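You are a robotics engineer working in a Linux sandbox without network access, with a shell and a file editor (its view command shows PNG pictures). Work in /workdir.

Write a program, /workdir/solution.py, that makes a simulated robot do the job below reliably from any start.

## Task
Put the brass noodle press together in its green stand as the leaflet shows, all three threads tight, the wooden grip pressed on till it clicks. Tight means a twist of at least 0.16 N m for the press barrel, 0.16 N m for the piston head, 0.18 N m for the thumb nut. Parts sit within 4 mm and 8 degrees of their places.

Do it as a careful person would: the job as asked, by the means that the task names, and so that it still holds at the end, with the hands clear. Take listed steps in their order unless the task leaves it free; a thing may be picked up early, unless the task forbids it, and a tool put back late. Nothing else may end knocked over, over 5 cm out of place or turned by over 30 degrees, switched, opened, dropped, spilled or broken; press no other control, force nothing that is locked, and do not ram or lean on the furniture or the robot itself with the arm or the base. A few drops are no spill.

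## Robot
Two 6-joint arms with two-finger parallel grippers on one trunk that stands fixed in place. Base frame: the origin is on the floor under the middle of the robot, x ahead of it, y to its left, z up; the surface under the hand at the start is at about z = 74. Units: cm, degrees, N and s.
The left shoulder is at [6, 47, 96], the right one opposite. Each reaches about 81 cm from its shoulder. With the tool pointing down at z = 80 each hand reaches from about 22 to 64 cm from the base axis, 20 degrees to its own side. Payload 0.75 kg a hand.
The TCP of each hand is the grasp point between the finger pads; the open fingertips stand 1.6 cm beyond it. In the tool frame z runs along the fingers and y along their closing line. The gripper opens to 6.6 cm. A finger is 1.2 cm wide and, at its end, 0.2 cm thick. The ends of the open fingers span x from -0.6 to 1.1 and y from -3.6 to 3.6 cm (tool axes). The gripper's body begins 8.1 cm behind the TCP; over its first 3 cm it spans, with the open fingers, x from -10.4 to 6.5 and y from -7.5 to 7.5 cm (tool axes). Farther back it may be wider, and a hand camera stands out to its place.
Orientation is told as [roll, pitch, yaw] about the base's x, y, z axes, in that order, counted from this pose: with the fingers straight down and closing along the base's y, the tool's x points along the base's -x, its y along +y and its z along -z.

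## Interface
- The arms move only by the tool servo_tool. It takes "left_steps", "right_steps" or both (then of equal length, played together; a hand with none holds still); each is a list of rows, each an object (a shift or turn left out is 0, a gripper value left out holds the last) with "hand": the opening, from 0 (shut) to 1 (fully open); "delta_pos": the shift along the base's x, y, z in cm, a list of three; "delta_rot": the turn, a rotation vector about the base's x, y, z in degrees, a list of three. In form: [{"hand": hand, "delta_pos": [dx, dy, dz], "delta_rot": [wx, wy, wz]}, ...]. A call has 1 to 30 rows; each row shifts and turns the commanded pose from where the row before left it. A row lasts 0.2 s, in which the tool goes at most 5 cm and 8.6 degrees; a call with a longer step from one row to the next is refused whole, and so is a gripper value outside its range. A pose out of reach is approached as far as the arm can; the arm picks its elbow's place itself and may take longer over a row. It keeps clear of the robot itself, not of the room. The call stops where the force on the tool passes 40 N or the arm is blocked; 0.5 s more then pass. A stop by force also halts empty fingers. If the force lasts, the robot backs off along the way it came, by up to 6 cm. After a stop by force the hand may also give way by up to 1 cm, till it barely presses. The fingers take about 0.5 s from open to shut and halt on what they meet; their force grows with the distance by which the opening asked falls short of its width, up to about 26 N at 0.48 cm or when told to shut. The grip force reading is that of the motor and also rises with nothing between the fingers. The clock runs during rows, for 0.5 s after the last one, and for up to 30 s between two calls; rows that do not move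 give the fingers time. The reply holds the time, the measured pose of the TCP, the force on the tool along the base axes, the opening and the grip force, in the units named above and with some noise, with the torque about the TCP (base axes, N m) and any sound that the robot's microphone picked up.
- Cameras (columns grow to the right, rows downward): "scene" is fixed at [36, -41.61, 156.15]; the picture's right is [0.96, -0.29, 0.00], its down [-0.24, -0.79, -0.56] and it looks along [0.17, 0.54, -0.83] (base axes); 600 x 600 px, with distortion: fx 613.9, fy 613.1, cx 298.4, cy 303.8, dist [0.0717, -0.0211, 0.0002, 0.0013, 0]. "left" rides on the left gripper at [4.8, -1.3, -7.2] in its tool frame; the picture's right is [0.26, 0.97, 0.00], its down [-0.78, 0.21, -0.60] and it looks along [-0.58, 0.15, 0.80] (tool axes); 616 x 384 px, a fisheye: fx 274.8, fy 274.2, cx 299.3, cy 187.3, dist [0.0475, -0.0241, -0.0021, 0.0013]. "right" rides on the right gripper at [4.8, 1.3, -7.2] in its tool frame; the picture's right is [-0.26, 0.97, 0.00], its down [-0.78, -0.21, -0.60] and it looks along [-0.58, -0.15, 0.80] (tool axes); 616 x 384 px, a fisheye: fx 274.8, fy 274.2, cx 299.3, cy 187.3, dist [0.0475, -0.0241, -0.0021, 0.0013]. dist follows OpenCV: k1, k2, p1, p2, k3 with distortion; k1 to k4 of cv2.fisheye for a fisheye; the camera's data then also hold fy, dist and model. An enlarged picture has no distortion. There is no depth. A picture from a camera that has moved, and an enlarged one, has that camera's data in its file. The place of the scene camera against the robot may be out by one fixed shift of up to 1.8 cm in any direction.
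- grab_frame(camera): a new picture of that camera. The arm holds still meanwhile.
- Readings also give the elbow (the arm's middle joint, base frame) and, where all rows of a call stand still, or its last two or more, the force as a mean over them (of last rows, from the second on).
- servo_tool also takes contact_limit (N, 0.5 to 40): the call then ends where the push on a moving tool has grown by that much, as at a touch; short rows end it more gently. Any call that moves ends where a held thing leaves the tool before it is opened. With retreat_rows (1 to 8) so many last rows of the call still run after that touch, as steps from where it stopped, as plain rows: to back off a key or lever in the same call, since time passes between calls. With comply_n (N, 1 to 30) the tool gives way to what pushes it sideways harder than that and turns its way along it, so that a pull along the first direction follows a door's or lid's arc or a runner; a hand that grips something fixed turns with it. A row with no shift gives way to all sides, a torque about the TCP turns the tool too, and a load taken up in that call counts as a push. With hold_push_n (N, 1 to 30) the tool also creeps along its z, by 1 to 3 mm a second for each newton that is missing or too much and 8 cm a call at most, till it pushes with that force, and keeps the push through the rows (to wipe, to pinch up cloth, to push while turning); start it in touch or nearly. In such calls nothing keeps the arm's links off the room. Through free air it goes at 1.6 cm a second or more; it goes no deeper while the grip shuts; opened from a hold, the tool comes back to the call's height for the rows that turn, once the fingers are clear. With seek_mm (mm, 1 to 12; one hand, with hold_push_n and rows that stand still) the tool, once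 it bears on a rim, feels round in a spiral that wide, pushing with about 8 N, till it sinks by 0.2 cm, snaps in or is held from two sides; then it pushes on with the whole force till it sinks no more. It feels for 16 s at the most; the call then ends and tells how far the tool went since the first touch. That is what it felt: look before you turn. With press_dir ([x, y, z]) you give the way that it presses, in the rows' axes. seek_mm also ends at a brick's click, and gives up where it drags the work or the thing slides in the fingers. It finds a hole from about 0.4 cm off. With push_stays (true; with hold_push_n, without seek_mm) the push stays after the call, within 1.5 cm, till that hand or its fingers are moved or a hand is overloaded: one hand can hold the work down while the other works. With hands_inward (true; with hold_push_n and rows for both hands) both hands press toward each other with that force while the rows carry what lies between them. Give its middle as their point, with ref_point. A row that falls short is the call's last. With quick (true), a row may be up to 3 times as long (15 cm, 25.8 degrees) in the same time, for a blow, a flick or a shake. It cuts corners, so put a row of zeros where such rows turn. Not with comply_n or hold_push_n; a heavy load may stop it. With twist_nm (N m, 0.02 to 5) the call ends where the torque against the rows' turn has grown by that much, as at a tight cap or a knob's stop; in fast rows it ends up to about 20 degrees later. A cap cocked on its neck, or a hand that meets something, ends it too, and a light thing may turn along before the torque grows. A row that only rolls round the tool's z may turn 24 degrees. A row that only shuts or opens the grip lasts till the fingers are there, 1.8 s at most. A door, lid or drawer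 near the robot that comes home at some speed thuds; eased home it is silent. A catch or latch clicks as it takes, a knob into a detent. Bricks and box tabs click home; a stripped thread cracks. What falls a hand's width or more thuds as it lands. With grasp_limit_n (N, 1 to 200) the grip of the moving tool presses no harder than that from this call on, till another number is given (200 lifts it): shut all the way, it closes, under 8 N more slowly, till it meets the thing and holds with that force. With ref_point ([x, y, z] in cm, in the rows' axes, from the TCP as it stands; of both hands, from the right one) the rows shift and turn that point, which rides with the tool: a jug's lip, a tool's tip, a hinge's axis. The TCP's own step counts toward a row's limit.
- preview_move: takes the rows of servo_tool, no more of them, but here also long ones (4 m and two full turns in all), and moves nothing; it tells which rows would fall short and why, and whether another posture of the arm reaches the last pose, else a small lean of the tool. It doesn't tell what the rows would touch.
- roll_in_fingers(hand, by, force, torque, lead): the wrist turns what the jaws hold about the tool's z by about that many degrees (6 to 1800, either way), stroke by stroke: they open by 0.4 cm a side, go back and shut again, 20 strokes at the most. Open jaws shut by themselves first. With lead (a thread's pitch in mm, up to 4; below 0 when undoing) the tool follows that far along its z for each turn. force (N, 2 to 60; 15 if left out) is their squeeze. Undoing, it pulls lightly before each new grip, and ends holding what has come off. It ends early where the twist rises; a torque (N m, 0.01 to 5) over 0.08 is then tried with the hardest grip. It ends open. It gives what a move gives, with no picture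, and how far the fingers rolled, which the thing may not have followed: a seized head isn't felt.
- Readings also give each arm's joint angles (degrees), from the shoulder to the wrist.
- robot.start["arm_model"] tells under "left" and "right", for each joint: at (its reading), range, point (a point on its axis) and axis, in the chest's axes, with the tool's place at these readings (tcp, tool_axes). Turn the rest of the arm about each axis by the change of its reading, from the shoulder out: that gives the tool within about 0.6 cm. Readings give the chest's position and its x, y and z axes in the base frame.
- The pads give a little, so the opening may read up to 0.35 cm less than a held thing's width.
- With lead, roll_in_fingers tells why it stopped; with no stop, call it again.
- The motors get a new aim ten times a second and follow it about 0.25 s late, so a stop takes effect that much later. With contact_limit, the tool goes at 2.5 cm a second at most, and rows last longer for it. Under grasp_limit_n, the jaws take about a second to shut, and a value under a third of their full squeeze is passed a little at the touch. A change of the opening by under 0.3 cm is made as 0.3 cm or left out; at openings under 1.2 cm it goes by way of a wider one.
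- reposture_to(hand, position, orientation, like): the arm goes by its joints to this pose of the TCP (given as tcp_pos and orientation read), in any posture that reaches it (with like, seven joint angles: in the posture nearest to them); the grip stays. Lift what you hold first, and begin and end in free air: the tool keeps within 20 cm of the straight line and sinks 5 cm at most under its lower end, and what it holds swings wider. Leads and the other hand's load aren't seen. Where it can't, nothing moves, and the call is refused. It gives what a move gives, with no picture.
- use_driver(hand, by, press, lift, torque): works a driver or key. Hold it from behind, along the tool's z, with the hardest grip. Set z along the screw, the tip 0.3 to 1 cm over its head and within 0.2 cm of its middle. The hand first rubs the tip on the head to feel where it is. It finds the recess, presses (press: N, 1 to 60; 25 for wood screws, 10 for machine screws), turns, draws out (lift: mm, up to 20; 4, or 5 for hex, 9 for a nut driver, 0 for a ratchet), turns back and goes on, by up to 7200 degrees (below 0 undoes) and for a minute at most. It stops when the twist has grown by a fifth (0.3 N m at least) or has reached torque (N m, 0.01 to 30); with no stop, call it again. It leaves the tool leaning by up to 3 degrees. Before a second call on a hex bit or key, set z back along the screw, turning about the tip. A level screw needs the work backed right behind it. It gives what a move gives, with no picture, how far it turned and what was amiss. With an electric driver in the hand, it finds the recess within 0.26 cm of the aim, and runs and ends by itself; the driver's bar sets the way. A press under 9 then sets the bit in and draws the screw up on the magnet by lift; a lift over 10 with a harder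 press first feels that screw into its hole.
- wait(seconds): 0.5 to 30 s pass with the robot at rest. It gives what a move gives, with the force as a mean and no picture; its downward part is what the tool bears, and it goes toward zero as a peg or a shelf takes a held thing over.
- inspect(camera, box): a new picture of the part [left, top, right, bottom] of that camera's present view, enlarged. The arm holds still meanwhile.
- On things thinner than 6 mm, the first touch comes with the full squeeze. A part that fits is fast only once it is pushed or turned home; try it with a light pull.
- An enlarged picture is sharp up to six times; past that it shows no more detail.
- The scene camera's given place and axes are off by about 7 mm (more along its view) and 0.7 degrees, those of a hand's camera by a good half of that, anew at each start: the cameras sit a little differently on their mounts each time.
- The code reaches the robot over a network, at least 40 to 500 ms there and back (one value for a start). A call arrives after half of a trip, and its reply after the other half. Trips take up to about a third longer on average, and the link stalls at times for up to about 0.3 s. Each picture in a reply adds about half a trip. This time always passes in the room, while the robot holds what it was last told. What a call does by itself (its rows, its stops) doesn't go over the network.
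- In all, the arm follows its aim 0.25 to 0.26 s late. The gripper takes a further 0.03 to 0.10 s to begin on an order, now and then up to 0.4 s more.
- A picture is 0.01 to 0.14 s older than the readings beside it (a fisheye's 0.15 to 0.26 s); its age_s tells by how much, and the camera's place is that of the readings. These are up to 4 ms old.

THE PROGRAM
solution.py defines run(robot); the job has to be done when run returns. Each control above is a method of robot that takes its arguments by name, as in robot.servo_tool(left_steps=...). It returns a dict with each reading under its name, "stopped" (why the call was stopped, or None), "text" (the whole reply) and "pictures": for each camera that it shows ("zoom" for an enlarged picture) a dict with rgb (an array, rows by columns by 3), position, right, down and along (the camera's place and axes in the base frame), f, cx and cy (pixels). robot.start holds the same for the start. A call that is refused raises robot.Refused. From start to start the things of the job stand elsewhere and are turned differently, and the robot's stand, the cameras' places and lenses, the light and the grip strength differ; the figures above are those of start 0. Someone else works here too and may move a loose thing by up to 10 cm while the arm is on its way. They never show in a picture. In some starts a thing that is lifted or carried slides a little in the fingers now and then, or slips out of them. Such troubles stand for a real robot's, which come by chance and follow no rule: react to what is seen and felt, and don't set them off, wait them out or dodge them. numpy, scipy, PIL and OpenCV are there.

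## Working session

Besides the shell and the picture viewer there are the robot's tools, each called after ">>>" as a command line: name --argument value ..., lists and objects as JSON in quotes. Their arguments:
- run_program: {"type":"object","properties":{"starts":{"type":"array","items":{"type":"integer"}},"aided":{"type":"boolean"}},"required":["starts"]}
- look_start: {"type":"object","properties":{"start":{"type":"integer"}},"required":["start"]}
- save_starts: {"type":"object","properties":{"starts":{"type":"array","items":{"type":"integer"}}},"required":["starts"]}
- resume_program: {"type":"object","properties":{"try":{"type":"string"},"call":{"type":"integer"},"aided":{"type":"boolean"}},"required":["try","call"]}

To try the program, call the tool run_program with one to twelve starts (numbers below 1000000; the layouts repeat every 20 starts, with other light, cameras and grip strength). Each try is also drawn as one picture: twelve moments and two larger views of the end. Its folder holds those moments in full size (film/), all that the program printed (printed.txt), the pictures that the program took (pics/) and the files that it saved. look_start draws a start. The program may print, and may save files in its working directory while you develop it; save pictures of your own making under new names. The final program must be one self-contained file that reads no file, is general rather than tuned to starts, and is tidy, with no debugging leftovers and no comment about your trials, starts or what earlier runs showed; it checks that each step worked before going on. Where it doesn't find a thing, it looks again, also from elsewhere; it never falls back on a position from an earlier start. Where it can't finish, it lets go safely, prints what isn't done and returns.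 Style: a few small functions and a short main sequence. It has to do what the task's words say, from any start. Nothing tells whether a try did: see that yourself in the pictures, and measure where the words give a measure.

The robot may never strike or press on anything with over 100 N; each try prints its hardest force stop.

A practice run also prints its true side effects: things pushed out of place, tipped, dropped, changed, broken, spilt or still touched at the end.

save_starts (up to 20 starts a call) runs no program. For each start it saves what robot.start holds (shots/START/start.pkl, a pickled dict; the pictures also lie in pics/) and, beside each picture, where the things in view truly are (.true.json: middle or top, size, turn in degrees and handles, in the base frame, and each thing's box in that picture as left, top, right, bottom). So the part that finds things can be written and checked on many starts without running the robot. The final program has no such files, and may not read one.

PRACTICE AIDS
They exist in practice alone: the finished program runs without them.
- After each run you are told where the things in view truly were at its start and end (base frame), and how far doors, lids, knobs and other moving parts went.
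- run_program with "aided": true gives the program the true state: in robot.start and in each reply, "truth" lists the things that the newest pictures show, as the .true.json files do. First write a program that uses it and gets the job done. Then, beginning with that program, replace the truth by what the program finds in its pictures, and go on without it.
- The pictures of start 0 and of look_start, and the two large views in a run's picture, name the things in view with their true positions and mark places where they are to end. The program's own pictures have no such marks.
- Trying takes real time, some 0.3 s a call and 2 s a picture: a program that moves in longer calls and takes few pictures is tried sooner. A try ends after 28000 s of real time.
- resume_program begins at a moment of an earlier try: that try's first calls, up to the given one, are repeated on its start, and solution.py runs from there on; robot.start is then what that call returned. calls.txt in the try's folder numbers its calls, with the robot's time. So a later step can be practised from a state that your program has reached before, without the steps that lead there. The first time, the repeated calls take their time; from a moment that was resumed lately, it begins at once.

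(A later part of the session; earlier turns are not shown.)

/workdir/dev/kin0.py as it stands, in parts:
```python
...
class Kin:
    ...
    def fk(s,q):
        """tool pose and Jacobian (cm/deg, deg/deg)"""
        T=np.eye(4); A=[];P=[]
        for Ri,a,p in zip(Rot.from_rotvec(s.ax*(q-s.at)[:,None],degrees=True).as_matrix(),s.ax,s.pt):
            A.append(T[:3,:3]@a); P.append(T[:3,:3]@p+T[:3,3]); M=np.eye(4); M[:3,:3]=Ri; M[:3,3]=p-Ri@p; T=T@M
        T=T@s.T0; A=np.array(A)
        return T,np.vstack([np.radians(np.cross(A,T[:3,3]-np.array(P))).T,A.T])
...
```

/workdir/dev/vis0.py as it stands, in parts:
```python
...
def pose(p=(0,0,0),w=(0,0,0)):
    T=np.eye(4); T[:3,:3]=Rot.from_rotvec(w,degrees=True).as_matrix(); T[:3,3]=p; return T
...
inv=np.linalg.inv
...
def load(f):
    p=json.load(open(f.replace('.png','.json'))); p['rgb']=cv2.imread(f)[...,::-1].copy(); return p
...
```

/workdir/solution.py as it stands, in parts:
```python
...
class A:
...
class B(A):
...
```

```bash
cd /workdir; cp /tmp/err.pkl dev/err.pkl; python3 - <<'E'
import sys,pickle; sys.path.insert(0,'dev')
import numpy as np
_,_,D=pickle.load(open('/tmp/obs2.pkl','rb')); print({k:round(float(v),3) for k,v in D.items()}); pickle.dump({k:float(v) for k,v in D.items()},open('/workdir/dev/D.pkl','wb'))
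from vis0 import *
from kin0 import *
np.set_printoptions(precision=2,suppress=True,linewidth=200)
data=pickle.load(open('dev/err.pkl','rb'))
for d in data:
    Tt=d['true']@inv(d['read'])@d['rd']; rd=d['rd']
    print(d['run'][4:],d['h'][0],round(d['score'],2),d['q'].round(),'tcp',Tt[:3,3]-rd[:3,3],'rot(tool)',Rot.from_matrix(rd[:3,:3].T@Tt[:3,:3]).as_rotvec(degrees=True))
E
rm /tmp/obs.pkl
```

```text
{'c_x1': 5.966, 'c_x0': 5.999, 'r_out': 2.882, 'd_r': 2.398, 'w_r': 1.082, 'h_top': 12.903, 'n_z2': 1.771, 's_x': 6.98, 's_z0': 0.179, 'b_h': 8.367, 'r_hole': 1.992, 'r_h': 1.506, 'r_in': 2.623, 'r_led': 0.23, 'r_lw': 0.426, 'r_l0': 0.027, 'r_l1': 1.194, 'r_lx': 3.972, 's_y': 5.48, 's_h': 1.399, 's_b': 0.378, 's_out': 3.687, 's_top': 2.111, 's_in': 3.08, 'd_h': 0.21, 'b_in': 2.357, 'b_out': 2.488, 'b_hr': 0.44, 'b_hx0': 4.618, 'b_hr1': 0.291, 'b_hx': 4.9, 'b_hz': 5.801, 'h_r0': 2.05, 'h_z0': 0.611, 'h_z1': 1.618, 'h_r1': 2.893, 'h_z2': 2.839, 'h_r2': 1.09, 'h_z3': 2.994, 'h_r3': 0.947, 'h_z4': 4.205, 'h_rod': 0.595, 'h_z5': 9.375, 'h_col': 1.197, 'h_z6': 9.798, 'h_z7': 10.098, 'h_spl': 0.501, 'h_z8': 11.332, 'h_st': 0.3, 'h_z9': 11.633, 'h_z10': 12.734, 'h_tip': 0.194, 'c_in': 0.527, 'c_out': 1.129, 'c_h': 1.504, 'c_w': 0.607, 'c_bh': 0.805, 'c_pr': 0.397, 'c_pz': 3.366, 'c_pt': 0.277, 'c_top': 3.707, 'c_px': 5.194, 'k_r0': 0.578, 'k_r1': 0.767, 'k_z1': 1.069, 'k_r2': 0.797, 'k_z2': 1.464, 'k_r3': 0.502, 'k_z3': 1.915, 'k_x': -5.205, 'w_in': 0.353, 'w_h': 0.3, 'n_r': 1.275, 'n_z': 1.205, 'n_r1': 0.89, 'n_z1': 1.596, 'n_r2': 0.295, 'g_r': 1.02, 'g_r1': 1.056, 'g_z1': 2.99, 'g_r2': 1.244, 'g_z2': 3.58, 'g_r3': 1.048, 'g_z3': 4.186}
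start3 l 0.71 [ 39. -12. 124.   1.  69.  -1.] tcp [ 0.06 -0.36  1.23] rot(tool) [ 0.8   3.17 -1.95]
start3 l 0.84 [43. 45. 68.  2. 48. -2.] tcp [-0.45  0.11  0.26] rot(tool) [ 0.78  1.92 -1.84]
start3 l 0.87 [ 38.  50.  59.  16.  59. -48.] tcp [-0.6   0.38  0.39] rot(tool) [ 2.21  1.25 -1.71]
start3 l 0.84 [ 48.  49.  61. -15.  56.  46.] tcp [-0.07 -0.04  0.31] rot(tool) [-0.95  1.54 -1.85]
start3 l 0.84 [43. 47. 67.  2. 48. -1.] tcp [-0.46  0.09  0.27] rot(tool) [ 0.7   2.04 -1.88]
start3 l 0.86 [43. 34. 92.  4. 21. -4.] tcp [-0.44  0.04  0.  ] rot(tool) [ 0.99  2.04 -1.92]
start3 l 0.86 [ 32.  39.  80.  39.  44. -71.] tcp [-0.73  0.15  0.31] rot(tool) [ 2.66  0.39 -1.81]
start3 l 0.85 [ 54.  38.  82. -38.  40.  70.] tcp [0.21 0.1  0.25] rot(tool) [-1.5   0.72 -2.01]
start3 l 0.86 [43. 34. 92.  4. 21. -4.] tcp [-0.47  0.03  0.02] rot(tool) [ 0.94  2.03 -1.95]
start3 l 0.86 [ 43.  26. 110.  24.   3. -24.] tcp [-0.65 -0.42 -0.  ] rot(tool) [ 1.92  1.62 -2.01]
start3 l 0.88 [ 24.  36.  90.  56.  43. -94.] tcp [-0.68 -0.01  0.41] rot(tool) [ 2.96 -0.58 -1.74]
start3 l 0.79 [ 43.  29. 104.   6.   5.  -5.] tcp [-0.51 -0.16 -0.1 ] rot(tool) [ 1.26  1.93 -1.95]
start3 l 0.79 [ 43.  29. 104.  16.   6. -16.] tcp [-0.57 -0.21 -0.07] rot(tool) [ 1.61  1.81 -1.95]
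start3 l 0.91 [43. 60. 23.  1. 85. -1.] tcp [-0.62  0.4   0.34] rot(tool) [ 0.84  1.77 -1.8 ]
start3 l 0.9 [42. 64. 16.  3. 89. -8.] tcp [-0.91  0.69  0.24] rot(tool) [ 1.02  1.75 -1.79]
start3 l 0.87 [48. 65. 14. -6. 90. 27.] tcp [-0.6   0.44  0.27] rot(tool) [-0.07  1.93 -1.78]
start3 l 0.86 [ 42.  55.  35.   4.  80. -13.] tcp [-0.53  0.33  0.37] rot(tool) [ 1.24  1.82 -1.8 ]
start3 r 0.69 [ 39. -13. 125.   1.  69.  -2.] tcp [-0.05  0.87  2.35] rot(tool) [-1.13 -0.69  1.23]
start3 r 0.86 [48. 48. 70.  3. 23. -3.] tcp [ 0.12 -0.87  0.77] rot(tool) [-0.25 -2.61  2.54]
start3 r 0.89 [ 57.  55.  56. -38.  45.  64.] tcp [-0.91 -0.52  0.11] rot(tool) [-2.45  0.49  2.02]
start3 r 0.82 [ 40.  57.  54.  39.  48. -65.] tcp [ 0.91 -0.85  0.8 ] rot(tool) [ 2.13 -2.72  1.89]
start3 r 0.85 [48. 50. 68.  4. 23. -4.] tcp [ 0.16 -0.87  0.78] rot(tool) [-0.2  -2.64  2.51]
start3 r 0.83 [ 48.  41.  87.  17.   4. -17.] tcp [ 0.38 -1.31  0.76] rot(tool) [ 1.17 -2.49  2.55]
start3 r 0.81 [ 48.  41.  88.  15.   3. -15.] tcp [ 0.33 -1.31  0.75] rot(tool) [ 1.02 -2.54  2.54]
start3 r 0.83 [ 48.  41.  88.  15.   3. -14.] tcp [ 0.34 -1.32  0.77] rot(tool) [ 1.01 -2.53  2.56]
start3 r 0.81 [ 48.  41.  88.  13.   3. -13.] tcp [ 0.33 -1.28  0.75] rot(tool) [ 0.88 -2.54  2.54]
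start3 r 0.81 [ 48.  40.  89.  13.   2. -12.] tcp [ 0.34 -1.35  0.76] rot(tool) [ 0.9  -2.53  2.54]
start3 r 0.81 [ 48.  40.  89.  13.   2. -12.] tcp [ 0.34 -1.35  0.76] rot(tool) [ 0.89 -2.53  2.55]
start3 r 0.82 [ 48.  40.  89.  13.   2. -12.] tcp [ 0.35 -1.34  0.76] rot(tool) [ 0.92 -2.53  2.55]
start3 r 0.81 [ 48.  40.  90.  13.   2. -12.] tcp [ 0.35 -1.34  0.76] rot(tool) [ 0.92 -2.52  2.55]
start3 r 0.9 [48. 67. 13.  0. 68.  1.] tcp [ 0.04 -0.23  0.82] rot(tool) [-1.88 -2.19  1.3 ]
start3 r 0.87 [50. 67. 14. -4. 68.  9.] tcp [-0.06 -0.11  0.81] rot(tool) [-2.11 -1.83  1.12]
start3 r 0.88 [ 46.  68.  15.   6.  68. -10.] tcp [ 0.46 -0.14  2.74] rot(tool) [-0.96 -5.34  1.14]
start3 r 0.86 [ 55.  68.  13. -17.  73.  32.] tcp [-0.57 -0.25 -0.86] rot(tool) [-2.    1.01  0.45]
start5 l 0.74 [ 38. -13. 125.   1.  68.  -2.] tcp [0.22 0.13 0.61] rot(tool) [-2.98  0.02  0.69]
start5 l 0.89 [43. 45. 68.  1. 47. -1.] tcp [-0.33 -0.37  0.16] rot(tool) [-2.13 -0.44  1.55]
start5 l 0.86 [ 38.  50.  59.  16.  58. -48.] tcp [-0.29 -0.18 -0.08] rot(tool) [-1.99  1.62  1.09]
start5 l 0.85 [ 49.  49.  60. -15.  56.  46.] tcp [-0.3  -0.56  0.39] rot(tool) [-1.47 -2.2   1.14]
start5 l 0.88 [44. 47. 67.  1. 47. -1.] tcp [-0.34 -0.39  0.15] rot(tool) [-2.25 -0.47  1.58]
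start5 l 0.82 [44. 34. 93.  3. 20. -3.] tcp [-0.62 -0.57  0.1 ] rot(tool) [-0.67 -0.3   2.28]
start5 l 0.82 [ 32.  39.  81.  39.  43. -72.] tcp [-0.58 -0.18 -0.29] rot(tool) [-0.57  1.8   1.64]
start5 l 0.77 [ 54.  38.  82. -39.  41.  71.] tcp [-0.51 -0.91  0.47] rot(tool) [-0.22 -2.04  1.63]
start5 l 0.8 [44. 34. 93.  2. 20. -1.] tcp [-0.62 -0.58  0.11] rot(tool) [-0.67 -0.29  2.3 ]
start5 l 0.83 [ 44.  26. 111.  19.   2. -20.] tcp [-0.8  -0.67  0.04] rot(tool) [ 0.17 -0.34  2.34]
start5 l 0.84 [ 44.  26. 111.  19.   2. -20.] tcp [-0.8  -0.67  0.05] rot(tool) [ 0.17 -0.35  2.35]
start5 l 0.84 [ 44.  26. 111.  19.   2. -20.] tcp [-0.8  -0.68  0.04] rot(tool) [ 0.16 -0.36  2.34]
start5 l 0.83 [ 44.  26. 111.  19.   2. -20.] tcp [-0.8  -0.67  0.04] rot(tool) [ 0.18 -0.35  2.34]
start5 l 0.86 [44. 48. 46.  1. 74. -1.] tcp [-0.15 -0.23  0.17] rot(tool) [-2.8  -0.32  0.35]
start5 l 0.85 [ 38.  61.  21.  10.  90. -41.] tcp [-0.12 -0.14  0.05] rot(tool) [-2.47  1.77 -0.57]
start5 l 0.83 [49. 57. 28. -8. 85. 40.] tcp [-0.19 -0.41  0.34] rot(tool) [-2.2  -2.16 -0.28]
start5 l 0.89 [43. 50. 45.  1. 74. -1.] tcp [-0.16 -0.24  0.19] rot(tool) [-2.86 -0.31  0.33]
start5 r 0.77 [ 38. -13. 124.   1.  68.  -2.] tcp [ 0.59 -0.63 -0.3 ] rot(tool) [-2.15  3.38 -1.8 ]
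start5 r 0.87 [48. 48. 69.  3. 24. -3.] tcp [ 0.9  -0.32 -0.72] rot(tool) [-1.17  3.16 -0.43]
start5 r 0.81 [ 57.  56.  55. -38.  45.  64.] tcp [ 1.52 -1.34 -0.44] rot(tool) [ 2.6   2.59 -0.56]
start5 r 0.75 [ 40.  57.  53.  39.  48. -64.] tcp [ 0.14  0.23 -0.04] rot(tool) [-3.62 -0.05 -1.28]
start5 r 0.84 [48. 50. 68.  3. 24. -3.] tcp [ 0.88 -0.34 -0.71] rot(tool) [-1.19  3.16 -0.46]
start5 r 0.84 [ 48.  41.  87.  20.   4. -20.] tcp [ 0.74  0.39 -0.58] rot(tool) [-2.47  2.42 -0.34]
start5 r 0.84 [ 48.  41.  87.  16.   3. -16.] tcp [ 0.75  0.43 -0.59] rot(tool) [-2.41  2.49 -0.33]
start5 r 0.81 [ 48.  41.  87.  27.   4. -27.] tcp [ 0.76  0.42 -0.53] rot(tool) [-2.64  2.29 -0.51]
start5 r 0.82 [ 48.  41.  87.  18.   3. -17.] tcp [ 0.76  0.42 -0.54] rot(tool) [-2.46  2.43 -0.33]
start5 r 0.83 [ 48.  40.  89.  21.   1. -21.] tcp [ 0.69  0.69 -0.44] rot(tool) [-2.44  2.48 -0.29]
start5 r 0.83 [ 48.  40.  89.  21.   1. -21.] tcp [ 0.68  0.68 -0.44] rot(tool) [-2.44  2.49 -0.3 ]
start5 r 0.82 [ 48.  40.  89.  21.   1. -21.] tcp [ 0.69  0.68 -0.44] rot(tool) [-2.45  2.49 -0.3 ]
start5 r 0.81 [ 48.  40.  90.  21.   1. -21.] tcp [ 0.68  0.69 -0.45] rot(tool) [-2.43  2.48 -0.3 ]
start5 r 0.84 [49. 67. 14.  0. 68.  1.] tcp [ 0.21 -1.12 -0.78] rot(tool) [-1.41  3.37 -1.38]
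start5 r 0.84 [49. 65. 16. -2. 67.  5.] tcp [ 0.24 -1.18 -0.78] rot(tool) [-1.23  3.46 -1.47]
start5 r 0.86 [ 46.  64.  18.   8.  66. -13.] tcp [ 0.06 -1.   -0.73] rot(tool) [-2.08  2.83 -1.48]
start5 r 0.86 [ 55.  65.  18. -17.  70.  34.] tcp [ 0.66 -1.34 -0.72] rot(tool) [ 0.37  3.88 -1.35]
start6 l 0.72 [ 38. -13. 125.   1.  68.  -2.] tcp [ 0.93 -0.33  1.04] rot(tool) [-1.99  0.97  3.18]
start6 l 0.84 [43. 46. 67.  1. 48. -2.] tcp [ 0.5  -0.3   0.16] rot(tool) [-0.87 -0.45  3.43]
start6 l 0.86 [ 38.  50.  58.  16.  59. -48.] tcp [ 0.35 -0.51  0.03] rot(tool) [-0.95  0.47  3.27]
start6 l 0.84 [ 49.  49.  60. -15.  56.  46.] tcp [ 0.43 -0.03  0.28] rot(tool) [-0.34 -1.11  3.26]
start6 l 0.8 [44. 47. 67.  1. 48. -1.] tcp [ 0.49 -0.3   0.15] rot(tool) [-0.88 -0.39  3.38]
start6 l 0.87 [44. 34. 92.  3. 21. -3.] tcp [ 0.38 -0.39  0.25] rot(tool) [-0.21 -0.39  3.67]
start6 l 0.86 [ 32.  39.  80.  39.  43. -71.] tcp [ 0.23 -0.54  0.04] rot(tool) [-0.32  0.54  3.53]
start6 l 0.85 [ 54.  39.  82. -38.  41.  70.] tcp [ 0.34 -0.21  0.45] rot(tool) [ 0.04 -1.03  3.29]
start6 l 0.87 [43. 34. 93.  4. 20. -4.] tcp [ 0.39 -0.42  0.23] rot(tool) [-0.22 -0.38  3.67]
start6 l 0.83 [ 43.  26. 110.  26.   3. -26.] tcp [ 0.28 -0.49  0.3 ] rot(tool) [ 0.12 -0.38  3.69]
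start6 l 0.9 [ 24.  36.  90.  56.  43. -93.] tcp [ 0.2  -0.51  0.  ] rot(tool) [0.14 0.51 3.5 ]
start6 l 0.82 [ 44.  29. 104.   0.   5.   1.] tcp [ 0.29 -0.49  0.28] rot(tool) [ 0.15 -0.43  3.71]
start6 l 0.82 [ 44.  29. 104.   9.   5.  -9.] tcp [ 0.28 -0.45  0.27] rot(tool) [ 0.16 -0.39  3.72]
start6 l 0.9 [44. 63. 18.  1. 88. -0.] tcp [ 0.52 -0.12  0.11] rot(tool) [-1.16 -0.55  2.54]
start6 l 0.9 [42. 65. 14.  3. 90. -8.] tcp [ 0.51 -0.14  0.09] rot(tool) [-1.14 -0.47  2.54]
start6 l 0.91 [46. 63. 18. -4. 88. 20.] tcp [ 0.49 -0.01  0.17] rot(tool) [-1.02 -0.79  2.53]
start6 l 0.9 [ 41.  57.  32.   5.  82. -20.] tcp [ 0.56 -0.28  0.04] rot(tool) [-1.07 -0.07  2.8 ]
start6 r 0.64 [ 39. -12. 125.  -0.  68.  -1.] tcp [0.33 1.08 1.44] rot(tool) [ 2.28  3.14 -0.53]
start6 r 0.88 [48. 48. 70. -2. 23.  1.] tcp [ 0.07  0.72 -0.5 ] rot(tool) [ 0.84  0.37 -3.19]
start6 r 0.87 [ 57.  57.  54. -39.  47.  65.] tcp [ 0.44  0.49 -0.05] rot(tool) [ 0.86 -1.46 -2.69]
start6 r 0.75 [ 40.  56.  56.  39.  45. -65.] tcp [-0.27  0.68 -0.77] rot(tool) [ 0.17  1.86 -2.62]
start6 r 0.86 [48. 50. 69. -1. 23.  1.] tcp [ 0.07  0.72 -0.48] rot(tool) [ 0.82  0.32 -3.24]
start6 r 0.85 [48. 41. 87. -2.  3.  2.] tcp [-0.08  0.89 -0.4 ] rot(tool) [-0.13  0.45 -3.39]
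start6 r 0.85 [48. 41. 87. -5.  3.  5.] tcp [-0.08  0.93 -0.43] rot(tool) [-0.16  0.42 -3.39]
start6 r 0.85 [48. 41. 87. -2.  3.  1.] tcp [-0.06  0.91 -0.41] rot(tool) [-0.16  0.44 -3.35]
start6 r 0.81 [48. 41. 87. -8.  3.  8.] tcp [-0.06  0.9  -0.4 ] rot(tool) [-0.12  0.41 -3.38]
start6 r 0.83 [ 48.  40.  89. -16.   2.  16.] tcp [-0.1   0.93 -0.38] rot(tool) [-0.15  0.42 -3.37]
start6 r 0.82 [ 48.  40.  89. -18.   2.  19.] tcp [-0.08  0.91 -0.42] rot(tool) [-0.16  0.4  -3.38]
start6 r 0.83 [ 48.  40.  89. -21.   2.  21.] tcp [-0.09  0.94 -0.4 ] rot(tool) [-0.15  0.38 -3.37]
start6 r 0.83 [ 48.  40.  89. -23.   2.  23.] tcp [-0.09  0.95 -0.4 ] rot(tool) [-0.12  0.39 -3.36]
start6 r 0.84 [ 48.  40.  89. -24.   2.  25.] tcp [-0.09  0.92 -0.38] rot(tool) [-0.12  0.38 -3.35]
start6 r 0.86 [ 62.  49.  71. -62.  43.  90.] tcp [0.41 0.69 0.14] rot(tool) [ 0.08 -1.7  -2.66]
start6 r 0.85 [ 49.  42.  86. -42.   4.  44.] tcp [-0.06  0.91 -0.38] rot(tool) [-0.02  0.24 -3.38]
start6 r 0.82 [ 63.  47.  74. -63.  43.  92.] tcp [0.4  0.71 0.13] rot(tool) [ 0.01 -1.72 -2.68]
```

```bash
cd /workdir; cat > dev/err2.py <<'E'
import sys,pickle; sys.path.insert(0,'dev')
import numpy as np
from vis0 import *
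from kin0 import *
from scipy.optimize import least_squares
np.set_printoptions(precision=2,suppress=True,linewidth=200)
data=pickle.load(open('dev/err.pkl','rb'))
def vec(T): return np.r_[T[:3,3],Rot.from_matrix(T[:3,:3]).as_rotvec(degrees=True)]
def grav(K,q):
    T,J=K.fk(q); g=np.array([0,0,1.])
    # moment arms of the hand's weight
    Tm=T@pose((0,0,-10)); r=Tm[:3,3]-T[:3,3]
    return np.array([np.degrees(J[:3,i])@g+np.cross(J[3:,i],r)@g for i in range(6)])
for variant in ['off','off+flex','off+gain','off+flex+gain']:
  print(variant)
  for run in ['006_start3','006_start5','006_start6']:
    for h in('left','right'):
        D=[d for d in data if d['run']==run and d['h']==h and d['q'][1]>0 and d['q'][1]<67.5]
        K=Kin(D[0]['am']); G=[grav(K,d['q']) for d in D]
        def res(x,full=False):
            R=[]
            for d,g in zip(D,G):
                q=d['q']; dq=x[:6].copy()
                if 'flex' in variant: dq+=x[12:18]*g/30
                if 'gain' in variant: dq+=x[18:24]*(q-[45,45,60,0,45,0])/60
                T=K.fk(q+dq)[0]@inv(K.fk(q)[0])@d['read']@pose(x[6:9],x[9:12])
                # error measured at the stand
                E=T@inv(d['true']); S=pose((51.1,4,77)); R.append(vec(inv(S)@E@S))
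            R=np.array(R)
            if full: return R
            return np.r_[(R/[.03,.03,.03,.15,.15,.15]).ravel(),x[:6]/2,x[6:9]/.4,x[9:12]/.5,x[12:]/2]
        s=least_squares(res,np.zeros(24),loss='soft_l1'); R=res(s.x,True)
        print(' ',run[4:],h[0],'rms',np.sqrt((R**2).mean(0)),'off',s.x[:6],'mount',s.x[6:12],'\n        flex',s.x[12:18],'gain',s.x[18:])
E
python3 dev/err2.py
```

```text
off
  start3 l rms [0.07 0.08 0.05 0.15 0.19 0.19] off [-0.19  1.11 -1.85 -0.13  2.82  1.83] mount [-0.33  0.27 -0.59  0.17 -0.75 -0.48] 
        flex [0. 0. 0. 0. 0. 0.] gain [0. 0. 0. 0. 0. 0.]
  start3 r rms [0.05 0.09 0.05 0.13 0.12 0.11] off [-0.42 -0.79  1.21  2.46 -2.73 -0.14] mount [-0.58  0.04 -0.77 -0.26 -0.03 -0.01] 
        flex [0. 0. 0. 0. 0. 0.] gain [0. 0. 0. 0. 0. 0.]
  start5 l rms [0.01 0.02 0.04 0.06 0.1  0.07] off [ 1.18  0.32 -0.31 -2.97 -0.25  1.48] mount [-0.07  0.1  -0.3  -0.17  0.32  0.12] 
        flex [0. 0. 0. 0. 0. 0.] gain [0. 0. 0. 0. 0. 0.]
  start5 r rms [0.1  0.13 0.18 0.26 0.59 0.63] off [-0.69  3.04 -4.95  0.52  5.81 -1.21] mount [-0.15  0.67  0.09 -0.54  1.05  0.35] 
        flex [0. 0. 0. 0. 0. 0.] gain [0. 0. 0. 0. 0. 0.]
  start6 l rms [0.02 0.01 0.02 0.12 0.07 0.06] off [ 0.57  0.02 -0.27 -1.36 -0.1  -1.89] mount [ 0.29  0.25  0.35 -0.11 -0.03  0.07] 
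        flex [0. 0. 0. 0. 0. 0.] gain [0. 0. 0. 0. 0. 0.]
  start6 r rms [0.03 0.02 0.03 0.03 0.05 0.04] off [ 0.69  0.49 -0.4  -2.51  0.25 -0.31] mount [ 0.08 -0.02  0.58  0.04 -0.15 -0.21] 
        flex [0. 0. 0. 0. 0. 0.] gain [0. 0. 0. 0. 0. 0.]
off+flex
  start3 l rms [0.06 0.08 0.05 0.16 0.18 0.2 ] off [-0.22  0.62 -0.68 -0.11  2.82  1.78] mount [-0.34  0.2  -0.54  0.17 -0.73 -0.49] 
        flex [ 0.   -0.22  1.16 -0.38 -0.61 -0.  ] gain [0. 0. 0. 0. 0. 0.]
  start3 r rms [0.01 0.04 0.02 0.1  0.12 0.13] off [-0.39 -1.    0.43  2.45 -2.28 -0.17] mount [-0.61 -0.13 -0.5  -0.44 -0.04  0.04] 
        flex [ 0.    0.2  -1.4  -2.88  1.64  0.  ] gain [0. 0. 0. 0. 0. 0.]
  start5 l rms [0.01 0.02 0.01 0.06 0.1  0.07] off [ 1.18  0.7  -0.03 -2.97 -0.21  1.5 ] mount [-0.07  0.09 -0.3  -0.17  0.3   0.13] 
        flex [-0.    0.2   0.29  0.21  0.56 -0.  ] gain [0. 0. 0. 0. 0. 0.]
  start5 r rms [0.08 0.11 0.09 0.31 0.44 0.65] off [-0.74 -1.37 -3.46  0.64  5.17 -1.32] mount [-0.28 -0.07  0.54 -0.53  0.97  0.34] 
        flex [-0.   -1.48  0.35 -4.54 -4.87 -0.  ] gain [0. 0. 0. 0. 0. 0.]
  start6 l rms [0.01 0.01 0.01 0.11 0.07 0.06] off [ 0.56  0.16 -0.22 -1.34 -0.06 -1.89] mount [ 0.28  0.26  0.34 -0.17 -0.03  0.07] 
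        flex [-0.    0.05  0.1  -0.5  -0.18  0.  ] gain [0. 0. 0. 0. 0. 0.]
  start6 r rms [0.02 0.02 0.02 0.04 0.04 0.07] off [ 0.68  0.82 -0.03 -2.45  0.25 -0.37] mount [ 0.07 -0.05  0.55  0.13 -0.18 -0.22] 
        flex [-0.    0.18  0.39  0.99  0.3   0.  ] gain [0. 0. 0. 0. 0. 0.]
off+gain
  start3 l rms [0.07 0.08 0.04 0.14 0.16 0.13] off [-0.25  1.36 -2.31 -0.03  2.99  1.7 ] mount [-0.33  0.23 -0.71  0.16 -0.68 -0.46] 
        flex [ 0. -0. -0. -0. -0.  0.] gain [-0.55  0.32  0.17 -0.34 -0.08 -0.43]
  start3 r rms [0.02 0.03 0.02 0.09 0.17 0.05] off [-0.51 -2.22  2.68  2.5  -2.1  -0.12] mount [-0.6  -0.45 -0.13 -0.79  0.01  0.07] 
        flex [-0.  0. -0.  0.  0. -0.] gain [ 1.2   0.1   0.01 -1.22  0.25 -0.37]
  start5 l rms [0.01 0.02 0.02 0.07 0.1  0.07] off [ 1.18  0.35 -0.38 -2.97 -0.23  1.51] mount [-0.07  0.09 -0.29 -0.18  0.3   0.14] 
        flex [-0. -0. -0.  0. -0. -0.] gain [ 0.   -0.07  0.13  0.02  0.13  0.04]
  start5 r rms [0.11 0.11 0.08 0.2  0.57 0.29] off [-0.87 -0.19 -2.96  0.54  5.78 -1.62] mount [-0.37 -1.07  0.89  0.43  0.81  0.32] 
        flex [-0.  0.  0. -0. -0.  0.] gain [ 2.04  2.59  0.85  0.64  0.   -0.81]
  start6 l rms [0.01 0.01 0.01 0.1  0.08 0.06] off [ 0.56  0.06 -0.34 -1.34 -0.04 -1.9 ] mount [ 0.29  0.25  0.34 -0.15 -0.02  0.08] 
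        flex [-0. -0. -0. -0. -0.  0.] gain [-0.02 -0.03 -0.   -0.09 -0.06 -0.03]
  start6 r rms [0.01 0.01 0.01 0.04 0.05 0.05] off [ 0.72  0.97 -1.08 -2.41  0.27 -0.38] mount [ 0.06  0.11  0.35  0.22 -0.22 -0.24] 
        flex [0. 0. 0. 0. 0. 0.] gain [-0.57  0.14  0.33  0.3   0.24  0.04]
off+flex+gain
  start3 l rms [0.06 0.07 0.04 0.13 0.14 0.13] off [-0.34  0.6  -1.71  0.07  2.83  1.67] mount [-0.38  0.23 -0.63 -0.25 -0.82 -0.47] 
        flex [-0.   -0.41  0.66 -4.24 -4.83 -0.  ] gain [-0.95  0.23  0.28 -0.5   0.55 -0.83]
  start3 r rms [0.01 0.03 0.01 0.1  0.16 0.06] off [-0.48 -2.03  1.51  2.51 -2.18 -0.14] mount [-0.58 -0.3  -0.2  -0.86  0.02  0.08] 
        flex [ 0.   -0.04 -0.95 -1.29 -0.21  0.  ] gain [ 0.86 -0.19 -0.03 -1.13  0.21 -0.42]
  start5 l rms [0.01 0.02 0.01 0.07 0.09 0.07] off [ 1.19  0.54 -0.05 -2.98 -0.22  1.52] mount [-0.06  0.09 -0.27 -0.17  0.3   0.13] 
        flex [ 0.    0.13  0.26  0.23  0.39 -0.  ] gain [0.1  0.01 0.08 0.02 0.09 0.07]
  start5 r rms [0.07 0.12 0.06 0.22 0.32 0.17] off [-0.87 -3.13 -4.36  1.09  4.68 -2.02] mount [-0.14 -0.14  0.84 -1.53  1.01  0.29] 
        flex [  0.    -2.25  -0.5  -12.16 -14.05  -0.  ] gain [-0.75  0.27  0.76 -1.1   0.92 -2.29]
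  start6 l rms [0.01 0.01 0.01 0.1  0.08 0.06] off [ 0.56 -0.1   0.03 -1.34 -0.05 -1.9 ] mount [ 0.28  0.26  0.35 -0.17 -0.03  0.07] 
        flex [ 0.   -0.08  0.33 -0.74 -0.12  0.  ] gain [ 0.01 -0.15 -0.07  0.03 -0.05 -0.03]
  start6 r rms [0.01 0.01 0.01 0.04 0.04 0.04] off [ 0.73 -0.06 -0.93 -2.41  0.26 -0.41] mount [ 0.05  0.14  0.27  0.29 -0.24 -0.24] 
        flex [ 0.   -0.63  0.31  1.1   0.47  0.  ] gain [-0.79 -0.35  0.24  0.19  0.08  0.04]
```

```bash
cd /workdir; mkdir -p src; cat > src/a_geo.py <<'E'
import cv2
import numpy as np
from numpy.linalg import inv, norm
from scipy.spatial.transform import Rotation

UP = np.array([0.0, 0.0, 1.0])
DOWNWARD = np.diag([-1.0, 1.0, -1.0])


class Trouble(Exception):
    """A step could not be done."""


# ---------------------------------------------------------------- poses (cm, degrees)

def pose(place=(0, 0, 0), turn=(0, 0, 0)):
    T = np.eye(4)
    T[:3, :3] = Rotation.from_rotvec(np.array(turn, float), degrees=True).as_matrix()
    T[:3, 3] = place
    return T


def turn_of(T):
    return Rotation.from_matrix(T[:3, :3]).as_rotvec(degrees=True)


def gap(A, B):
    """The shift and the turn, in the outer axes, that lead from pose A to pose B."""
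    return np.r_[B[:3, 3] - A[:3, 3], turn_of(B @ inv(A))]


def moved(T, step):
    return pose(T[:3, 3] + step[:3], step[3:]) @ pose(-T[:3, 3]) @ T


def raised(T, dz):
    return pose(UP * dz) @ T


def apply(T, points):
    return np.asarray(points, float) @ T[:3, :3].T + T[:3, 3]


def unit(v):
    return v / np.maximum(norm(v, axis=-1, keepdims=True), 1e-9)


def wrap(angle, period=360):
    return (angle + period / 2) % period - period / 2


def yaw_of(T):
    return np.degrees(np.arctan2(T[1, 0], T[0, 0]))


def tilt_of(T):
    return np.degrees(np.arccos(np.clip(T[2, 2], -1, 1)))


def leaning(point, lean, heading, back=0.0):
    """A hand pose whose fingers lean from plumb towards heading, with the TCP short of point by back."""
    T = pose(point, UP * heading) @ pose(turn=(0, -lean, 0))
    T[:3, :3] = T[:3, :3] @ DOWNWARD
    return T @ pose((0, 0, -back))
E
cat > src/b_arm.py <<'E'


# ---------------------------------------------------------------- the arms

class Arm:
    """One arm, steered in true coordinates: joint offsets and joint friction are allowed for."""

    JOINTS = [0, 1, 3, 4, 5, 6]

    def __init__(self, robot, side):
        self.robot, self.side = robot, side
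        model, chest = robot.start["arm_model"][side], np.array(robot.start["chest position"])
        self.rest = np.array(model["at"])[self.JOINTS]
        self.points = np.array(model["point"])[self.JOINTS] + chest
        self.axes = unit(np.array(model["axis"])[self.JOINTS])
        self.tool = pose(model["tcp"] + chest, turn_of(np.array(model["tool_axes"]).T))
        self.offset = np.zeros(6)                               # true joint angle minus reading
        self.play = np.array([0.27, 0.85, 0.5, 0.15, 0.15, 0.1])  # how far friction lets a joint trail
        self.sag = np.zeros(6)                                  # aim minus reading, without friction
        self.take(robot.start)
        self.aim = self.q.copy()

    def fk(self, q, jacobian=False):
        T, axes, points = np.eye(4), [], []
        turns = Rotation.from_rotvec(self.axes * (q - self.rest)[:, None], degrees=True).as_matrix()
        for R, axis, point in zip(turns, self.axes, self.points):
            axes.append(T[:3, :3] @ axis)
            points.append(apply(T, point))
            T = T @ np.vstack([np.c_[R, point - R @ point], [0, 0, 0, 1]])
        T = T @ self.tool
        if not jacobian:
            return T
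        return T, np.c_[np.radians(np.cross(axes, T[:3, 3] - np.array(points))), axes].T

    def ik(self, T, q):
        q = np.array(q, float)
        for _ in range(40):
            now, J = self.fk(q, True)
            miss = gap(now, T)
            if norm(miss) < 1e-3:
                break
            step = np.linalg.solve(J.T @ J + 1e-4 * np.eye(6), J.T @ miss)
            q += step / max(1, np.abs(step).max() / 15)
        return q

    def take(self, reply):
        self.reply = reply
        self.read = pose(self["tcp_pos"])
        self.read[:3, :3] = Rotation.from_euler("xyz", self["orientation"], degrees=True).as_matrix() @ DOWNWARD
        self.q = self.ik(self.read, self["joint angles"][self.JOINTS])

    def __getitem__(self, reading):
        return np.array(self.reply[f"{self.side}_{reading}"])

    @property
    def pose(self):
        return self.fk(self.q + self.offset)

    def send(self, aims, hand=None, **options):
        """Plays one row for each set of joint aims; tells whether all of them ran."""
        poses = [self.fk(q) for q in [self.aim, *aims]]
        steps = [gap(a, b) for a, b in zip(poses, poses[1:])]
        rows = [{"delta_pos": s[:3].tolist(), "delta_rot": s[3:].tolist()} for s in steps]
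        if hand is not None:
            rows[0]["hand"] = float(hand)
        self.take(self.robot.servo_tool(**{self.side + "_steps": rows}, **options))
        self.aim = aims[-1]
        if self.reply["stopped"]:
            self.aim = self.q + self.sag
        lead = self.aim - self.q
        self.sag = np.clip(self.sag, lead - self.play, lead + self.play)
        return not self.reply["stopped"]

    def follow(self, path, **options):
        """Goes through true poses, leading each joint by its friction."""
        q, aims, lead = self.q, [], self.aim - self.q - self.sag
        for T in path:
            step = self.ik(T, q + self.offset) - self.offset - q
            q, lead = q + step, np.clip(lead + 8 * step, -self.play, self.play)
            aims.append(q + self.sag + lead)
        return all(self.send(aims[i:i + 30], **options) for i in range(0, len(aims), 30))

    def go(self, T, pace=2.5, **options):
        start, way = self.pose, gap(self.pose, T)
        n = int(max(1, np.ceil(norm(way[:3]) / pace), np.ceil(norm(way[3:]) / 6)))
        return self.follow([moved(start, way * (i + 1) / n) for i in range(n)], **options)

    def grip(self, width, force=200):
        self.send([self.aim] * 2, hand=width / 6.6, grasp_limit_n=force)
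        return float(self["opening"])
E
cat > dev/x0.py <<'E'

import pickle
np.set_printoptions(precision=2,suppress=True,linewidth=200)
class Log:
    def __init__(s,r): s.r=r; s.start=r.start; s.Refused=r.Refused; s.log=[('start',{},{k:v for k,v in r.start.items() if k!='pictures'})]
    def __getattr__(s,n):
        def f(**k):
            o=getattr(s.r,n)(**k); s.log.append((n,k,{a:b for a,b in o.items() if a!='pictures'}))
            ex=[l for l in o['text'].split('\n') if l and not l.startswith(('left_','right_','time_s','chest','truth')) and 'joints allow' not in l and 'f, cx and cy' not in l]
            if ex and n not in('grab_frame','inspect'): print('   >>',len(s.log)-1,n,' | '.join(ex)[:400])
            return o
        return f
    def save(s): pickle.dump(s.log,open('log.pkl','wb'))
def truth(robot,*names,cam='scene'):
    o=robot.grab_frame(camera=cam); t={x['name'].split()[-1]:x for x in o['truth']}
    for n in names:
        x=t.get(n); print('   T',len(robot.log)-1,n,x and {k:v for k,v in x.items() if k not in('name','box','size')})
    return t
def run(robot):
    robot=Log(robot)
    try: main(robot)
    finally: robot.save()
OFF6=dict(left=[0.57,0.02,-0.27,-1.36,-0.1,-1.89],right=[0.69,0.49,-0.4,-2.51,0.25,-0.31])
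E
cat > dev/x1.py <<'E'
def main(robot):
    L,R=Arm(robot,'left'),Arm(robot,'right')
    L.go(leaning((25,32,95),0,-40)); R.go(leaning((25,-32,95),0,40))
    rng=np.random.default_rng(0)
    for a,lean,head,z in((L,28,-43,86),(R,45,48,97)):
        a.offset=np.array(OFF6[a.side]); T0=leaning((51.1,4,z),lean,head)
        a.go(T0)
        for k in range(4):
            q=a.q.copy(); c=a.aim.copy(); out=[]
            for s in(1,-1): a.send([c+s*1.5*np.ones(6)*[1,1,-1,1,1,1],c+s*3*np.ones(6)*[1,1,-1,1,1,1]]); out.append(a.aim-a.q); print(a.side,'lead',a.aim-a.q)
            a.send([c-1,c])
            if k==1: break
        a.play=np.abs(out[0]-out[1])/2; a.sag=(out[0]+out[1])/2; print('play',a.play,'sag',a.sag)
        for k in range(4):
            T=pose(rng.uniform(-2,2,3))@T0
            for i in range(6):
                a.go(T); print(k,i,gap(T,a.pose),'lead',a.aim-a.q-a.sag)
            for i in range(3):
                T=raised(T,-.5); a.go(T); print(k,'down',gap(T,a.pose),'lead',a.aim-a.q-a.sag)
        a.go(leaning((25,32*np.sign(-head),95),0,head))
E
cat src/a_geo.py src/b_arm.py dev/x0.py dev/x1.py > solution.py
```

```text
(no output)
```

>>> run_program --starts '[6]' --aided true

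```text
start 6: the program crashed; ended at 12 s after 5 calls; force stops 0; side effects: none; picture: runs/009_start6/film.png
truly, at the start (base frame, cm): lugged ring middle [48.1, 20.0, 75.6], turned -80.0 degrees; noodle disc middle [48.1, 31.0, 76.0], turned -90.0 degrees; press crank middle [47.1, -13.2, 76.7], turned -78.0 degrees; steel washer middle [47.1, -24.0, 75.8], turned -90.0 degrees; press barrel middle [61.1, 24.0, 79.1], turned -105.0 degrees; piston head middle [62.1, -13.0, 81.3], turned -90.0 degrees; thumb nut middle [55.1, -24.0, 75.8], turned -90.0 degrees; crank grip middle [63.1, -24.0, 77.1], turned -90.0 degrees; press stand middle [51.1, 4.0, 75.9], turned -90.0 degrees; press board middle [57.1, 4.0, 74.9], turned -90.0 degrees
truly, at the end (base frame, cm): lugged ring middle [48.1, 20.0, 75.6], turned -80.0 degrees; noodle disc middle [48.1, 31.0, 76.0], turned -90.0 degrees; press crank middle [47.1, -13.2, 76.7], turned -78.0 degrees; steel washer middle [47.1, -24.0, 75.8], turned -90.0 degrees; press barrel middle [61.1, 24.0, 79.1], turned -105.0 degrees; piston head middle [62.1, -13.0, 81.3], turned -90.0 degrees; thumb nut middle [55.1, -24.0, 75.8], turned -90.0 degrees; crank grip middle [63.1, -24.0, 77.1], turned -90.0 degrees; press stand middle [51.1, 4.0, 75.9], turned -90.0 degrees; press board middle [57.1, 4.0, 74.9], turned -90.0 degrees; noodle press leaflet middle [84.6, 5.4, 87.3], turned -90.0 degrees
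left lead [ 0.33  0.59 -1.47 -0.93 -0.    1.15]
Traceback (most recent call last):
  File "solution.py", line 175, in run
    try: main(robot)
         ~~~~^^^^^^^
  File "solution.py", line 187, in main
    for s in(1,-1): a.send([c+s*1.5*np.ones(6)*[1,1,-1,1,1,1],c+s*3*np.ones(6)*[1,1,-1,1,1,1]]); out.append(a.aim-a.q); print(a.side,'lead',a.aim-a.q)
                    ~~~~~~^^^^^^^^^^^^^^^^^^^^^^^^^^^^^^^^^^^^^^^^^^^^^^^^^^^^^^^^^^^^^^^^^^^^^
  File "solution.py", line 130, in send
    self.take(self.robot.servo_tool(**{self.side + "_steps": rows}, **options))
              ~~~~~~~~~~~~~~~~~~~~~^^^^^^^^^^^^^^^^^^^^^^^^^^^^^^^^^^^^^^^^^^^
  File "solution.py", line 162, in f
    o=getattr(s.r,n)(**k); s.log.append((n,k,{a:b for a,b in o.items() if a!='pictures'}))
Refused: row 1 steps farther than a row can; nothing moved
```

```bash
cd /workdir; python3 - <<'E'
s=open('dev/x1.py').read()
s=s.replace("a.send([c+s*1.5*np.ones(6)*[1,1,-1,1,1,1],c+s*3*np.ones(6)*[1,1,-1,1,1,1]])","a.send(list(np.linspace(a.aim,c+s*2.5*np.array([1,1,1,1,1,1]),5)[1:]))").replace("a.send([c-1,c])","a.send(list(np.linspace(a.aim,c,3)[1:]))")
open('dev/x1.py','w').write(s)
E
cat src/a_geo.py src/b_arm.py dev/x0.py dev/x1.py > solution.py
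```

```text
(no output)
```

>>> run_program --starts '[6]' --aided true

```text
start 6: the program ran to its end; ended at 111 s after 90 calls; force stops 0; side effects: none; picture: runs/010_start6/film.png
truly, at the start (base frame, cm): lugged ring middle [48.1, 20.0, 75.6], turned -80.0 degrees; noodle disc middle [48.1, 31.0, 76.0], turned -90.0 degrees; press crank middle [47.1, -13.2, 76.7], turned -78.0 degrees; steel washer middle [47.1, -24.0, 75.8], turned -90.0 degrees; press barrel middle [61.1, 24.0, 79.1], turned -105.0 degrees; piston head middle [62.1, -13.0, 81.3], turned -90.0 degrees; thumb nut middle [55.1, -24.0, 75.8], turned -90.0 degrees; crank grip middle [63.1, -24.0, 77.1], turned -90.0 degrees; press stand middle [51.1, 4.0, 75.9], turned -90.0 degrees; press board middle [57.1, 4.0, 74.9], turned -90.0 degrees
truly, at the end (base frame, cm): lugged ring middle [48.1, 20.0, 75.6], turned -80.0 degrees; noodle disc middle [48.1, 31.0, 76.0], turned -90.0 degrees; press crank middle [47.1, -13.2, 76.7], turned -78.0 degrees; steel washer middle [47.1, -24.0, 75.8], turned -90.0 degrees; press barrel middle [61.1, 24.0, 79.1], turned -105.0 degrees; piston head middle [62.1, -13.0, 81.3], turned -90.0 degrees; thumb nut middle [55.1, -24.0, 75.8], turned -90.0 degrees; crank grip middle [63.1, -24.0, 77.1], turned -90.0 degrees; yellow napkin middle [52.6, 56.5, 75.6], its own corners [[56.7, 60.0, 74.1], [61.0, 49.7, 75.0], [53.3, 43.6, 74.1], [39.4, 67.2, 74.1]], 34% lying open; press stand middle [51.1, 4.0, 75.9], turned -90.0 degrees
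]
0 down [ 0.31  0.03  0.08  0.22 -0.16 -0.17] lead [ 0.18  0.61  0.03 -0.03 -0.26  0.29]
0 down [ 0.15 -0.05 -0.04 -0.31 -0.12 -0.1 ] lead [ 0.18 -1.05  0.03  0.03 -0.26 -0.23]
1 0 [-0.69  0.09 -1.34 -1.43  1.15  0.09] lead [-0.18  0.52 -0.03  0.03 -0.26 -0.29]
1 1 [-0.13  0.   -0.39 -0.2   0.14  0.07] lead [-0.18 -1.05 -0.03  0.03  0.08 -0.29]
1 2 [-0.07 -0.   -0.05 -0.12 -0.06  0.09] lead [-0.18 -0.97 -0.03  0.03  0.26 -0.29]
1 3 [ 0.01  0.03  0.26  0.1  -0.27 -0.02] lead [-0.18 -0.17  0.03  0.03  0.24 -0.29]
1 4 [ 0.02  0.15  0.09  0.47 -0.04  0.02] lead [-0.18  0.86  0.03 -0.03  0.26 -0.25]
1 5 [-0.01  0.05 -0.06  0.11  0.31 -0.  ] lead [-0.14 -0.12  0.03 -0.03  0.08  0.21]
1 down [ 0.12  0.09  0.15  0.57 -0.24 -0.3 ] lead [ 0.18 -0.21  0.03  0.03  0.26 -0.21]
1 down [ 0.08  0.15  0.16  0.41 -0.37  0.12] lead [ 0.16  0.97  0.03 -0.03  0.21 -0.17]
1 down [-0.01  0.02 -0.11  0.33 -0.18  0.04] lead [ 0.07  1.05 -0.03 -0.03  0.26  0.29]
2 0 [ 0.43 -0.07  0.76  0.43 -0.56 -0.49] lead [ 0.05 -0.93  0.03  0.03 -0.26 -0.29]
2 1 [ 0.11 -0.16 -0.18  0.26 -0.17 -0.29] lead [ 0.18  0.2  -0.03  0.03  0.26 -0.29]
2 2 [-0.29 -0.15 -0.86 -0.59  0.88  0.51] lead [ 0.18  0.86 -0.03 -0.03  0.26  0.29]
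2 3 [ 0.14 -0.01  0.22 -0.43 -0.29 -0.13] lead [ 0.13 -0.85  0.03  0.03 -0.26 -0.15]
2 4 [ 0.19  0.29  0.64  0.72 -0.55 -0.06] lead [-0.18 -1.05  0.03  0.03 -0.26 -0.29]
2 5 [-0.11  0.1   0.02  0.48  0.2   0.01] lead [-0.18 -0.94 -0.03 -0.03  0.12 -0.18]
2 down [ 0.   -0.09 -0.21 -0.3  -0.    0.02] lead [-0.15  1.   -0.03  0.03 -0.22  0.29]
2 down [ 0.1  -0.12 -0.17 -0.29 -0.   -0.15] lead [ 0.1   0.92  0.03  0.03 -0.26  0.06]
2 down [-0.01 -0.03 -0.21  0.05  0.07  0.08] lead [ 0.18  0.99 -0.03 -0.03  0.09  0.  ]
3 0 [-0.13 -0.39 -0.13 -0.15  0.5  -0.12] lead [ 0.18 -0.37 -0.03 -0.03  0.26  0.29]
3 1 [-0.01 -0.13  0.18  0.2   0.13 -0.12] lead [ 0.18  1.05 -0.03 -0.03  0.26  0.29]
3 2 [ 0.04  0.04 -0.07  0.2   0.14 -0.02] lead [ 0.18  0.92  0.03 -0.03  0.26  0.29]
3 3 [ 0.03  0.18  0.39 -0.11 -0.46  0.21] lead [ 0.02 -0.32  0.03  0.03 -0.26  0.29]
3 4 [ 0.11  0.23  0.53  0.32 -0.59  0.04] lead [-0.18 -1.05  0.03  0.03 -0.26  0.13]
3 5 [-0.11  0.23  0.28  0.26 -0.22  0.26] lead [-0.18 -1.03  0.03 -0.03 -0.26 -0.16]
3 down [-0.09  0.06 -0.15  0.18 -0.04 -0.21] lead [-0.18  0.51 -0.03  0.03  0.26 -0.29]
3 down [-0.21  0.07 -0.85 -0.08  0.54 -0.15] lead [-0.18  0.69 -0.03  0.01  0.26 -0.29]
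3 down [ 0.11 -0.04 -0.28  0.06 -0.   -0.11] lead [-0.08 -0.77 -0.03 -0.03  0.2  -0.29]
```

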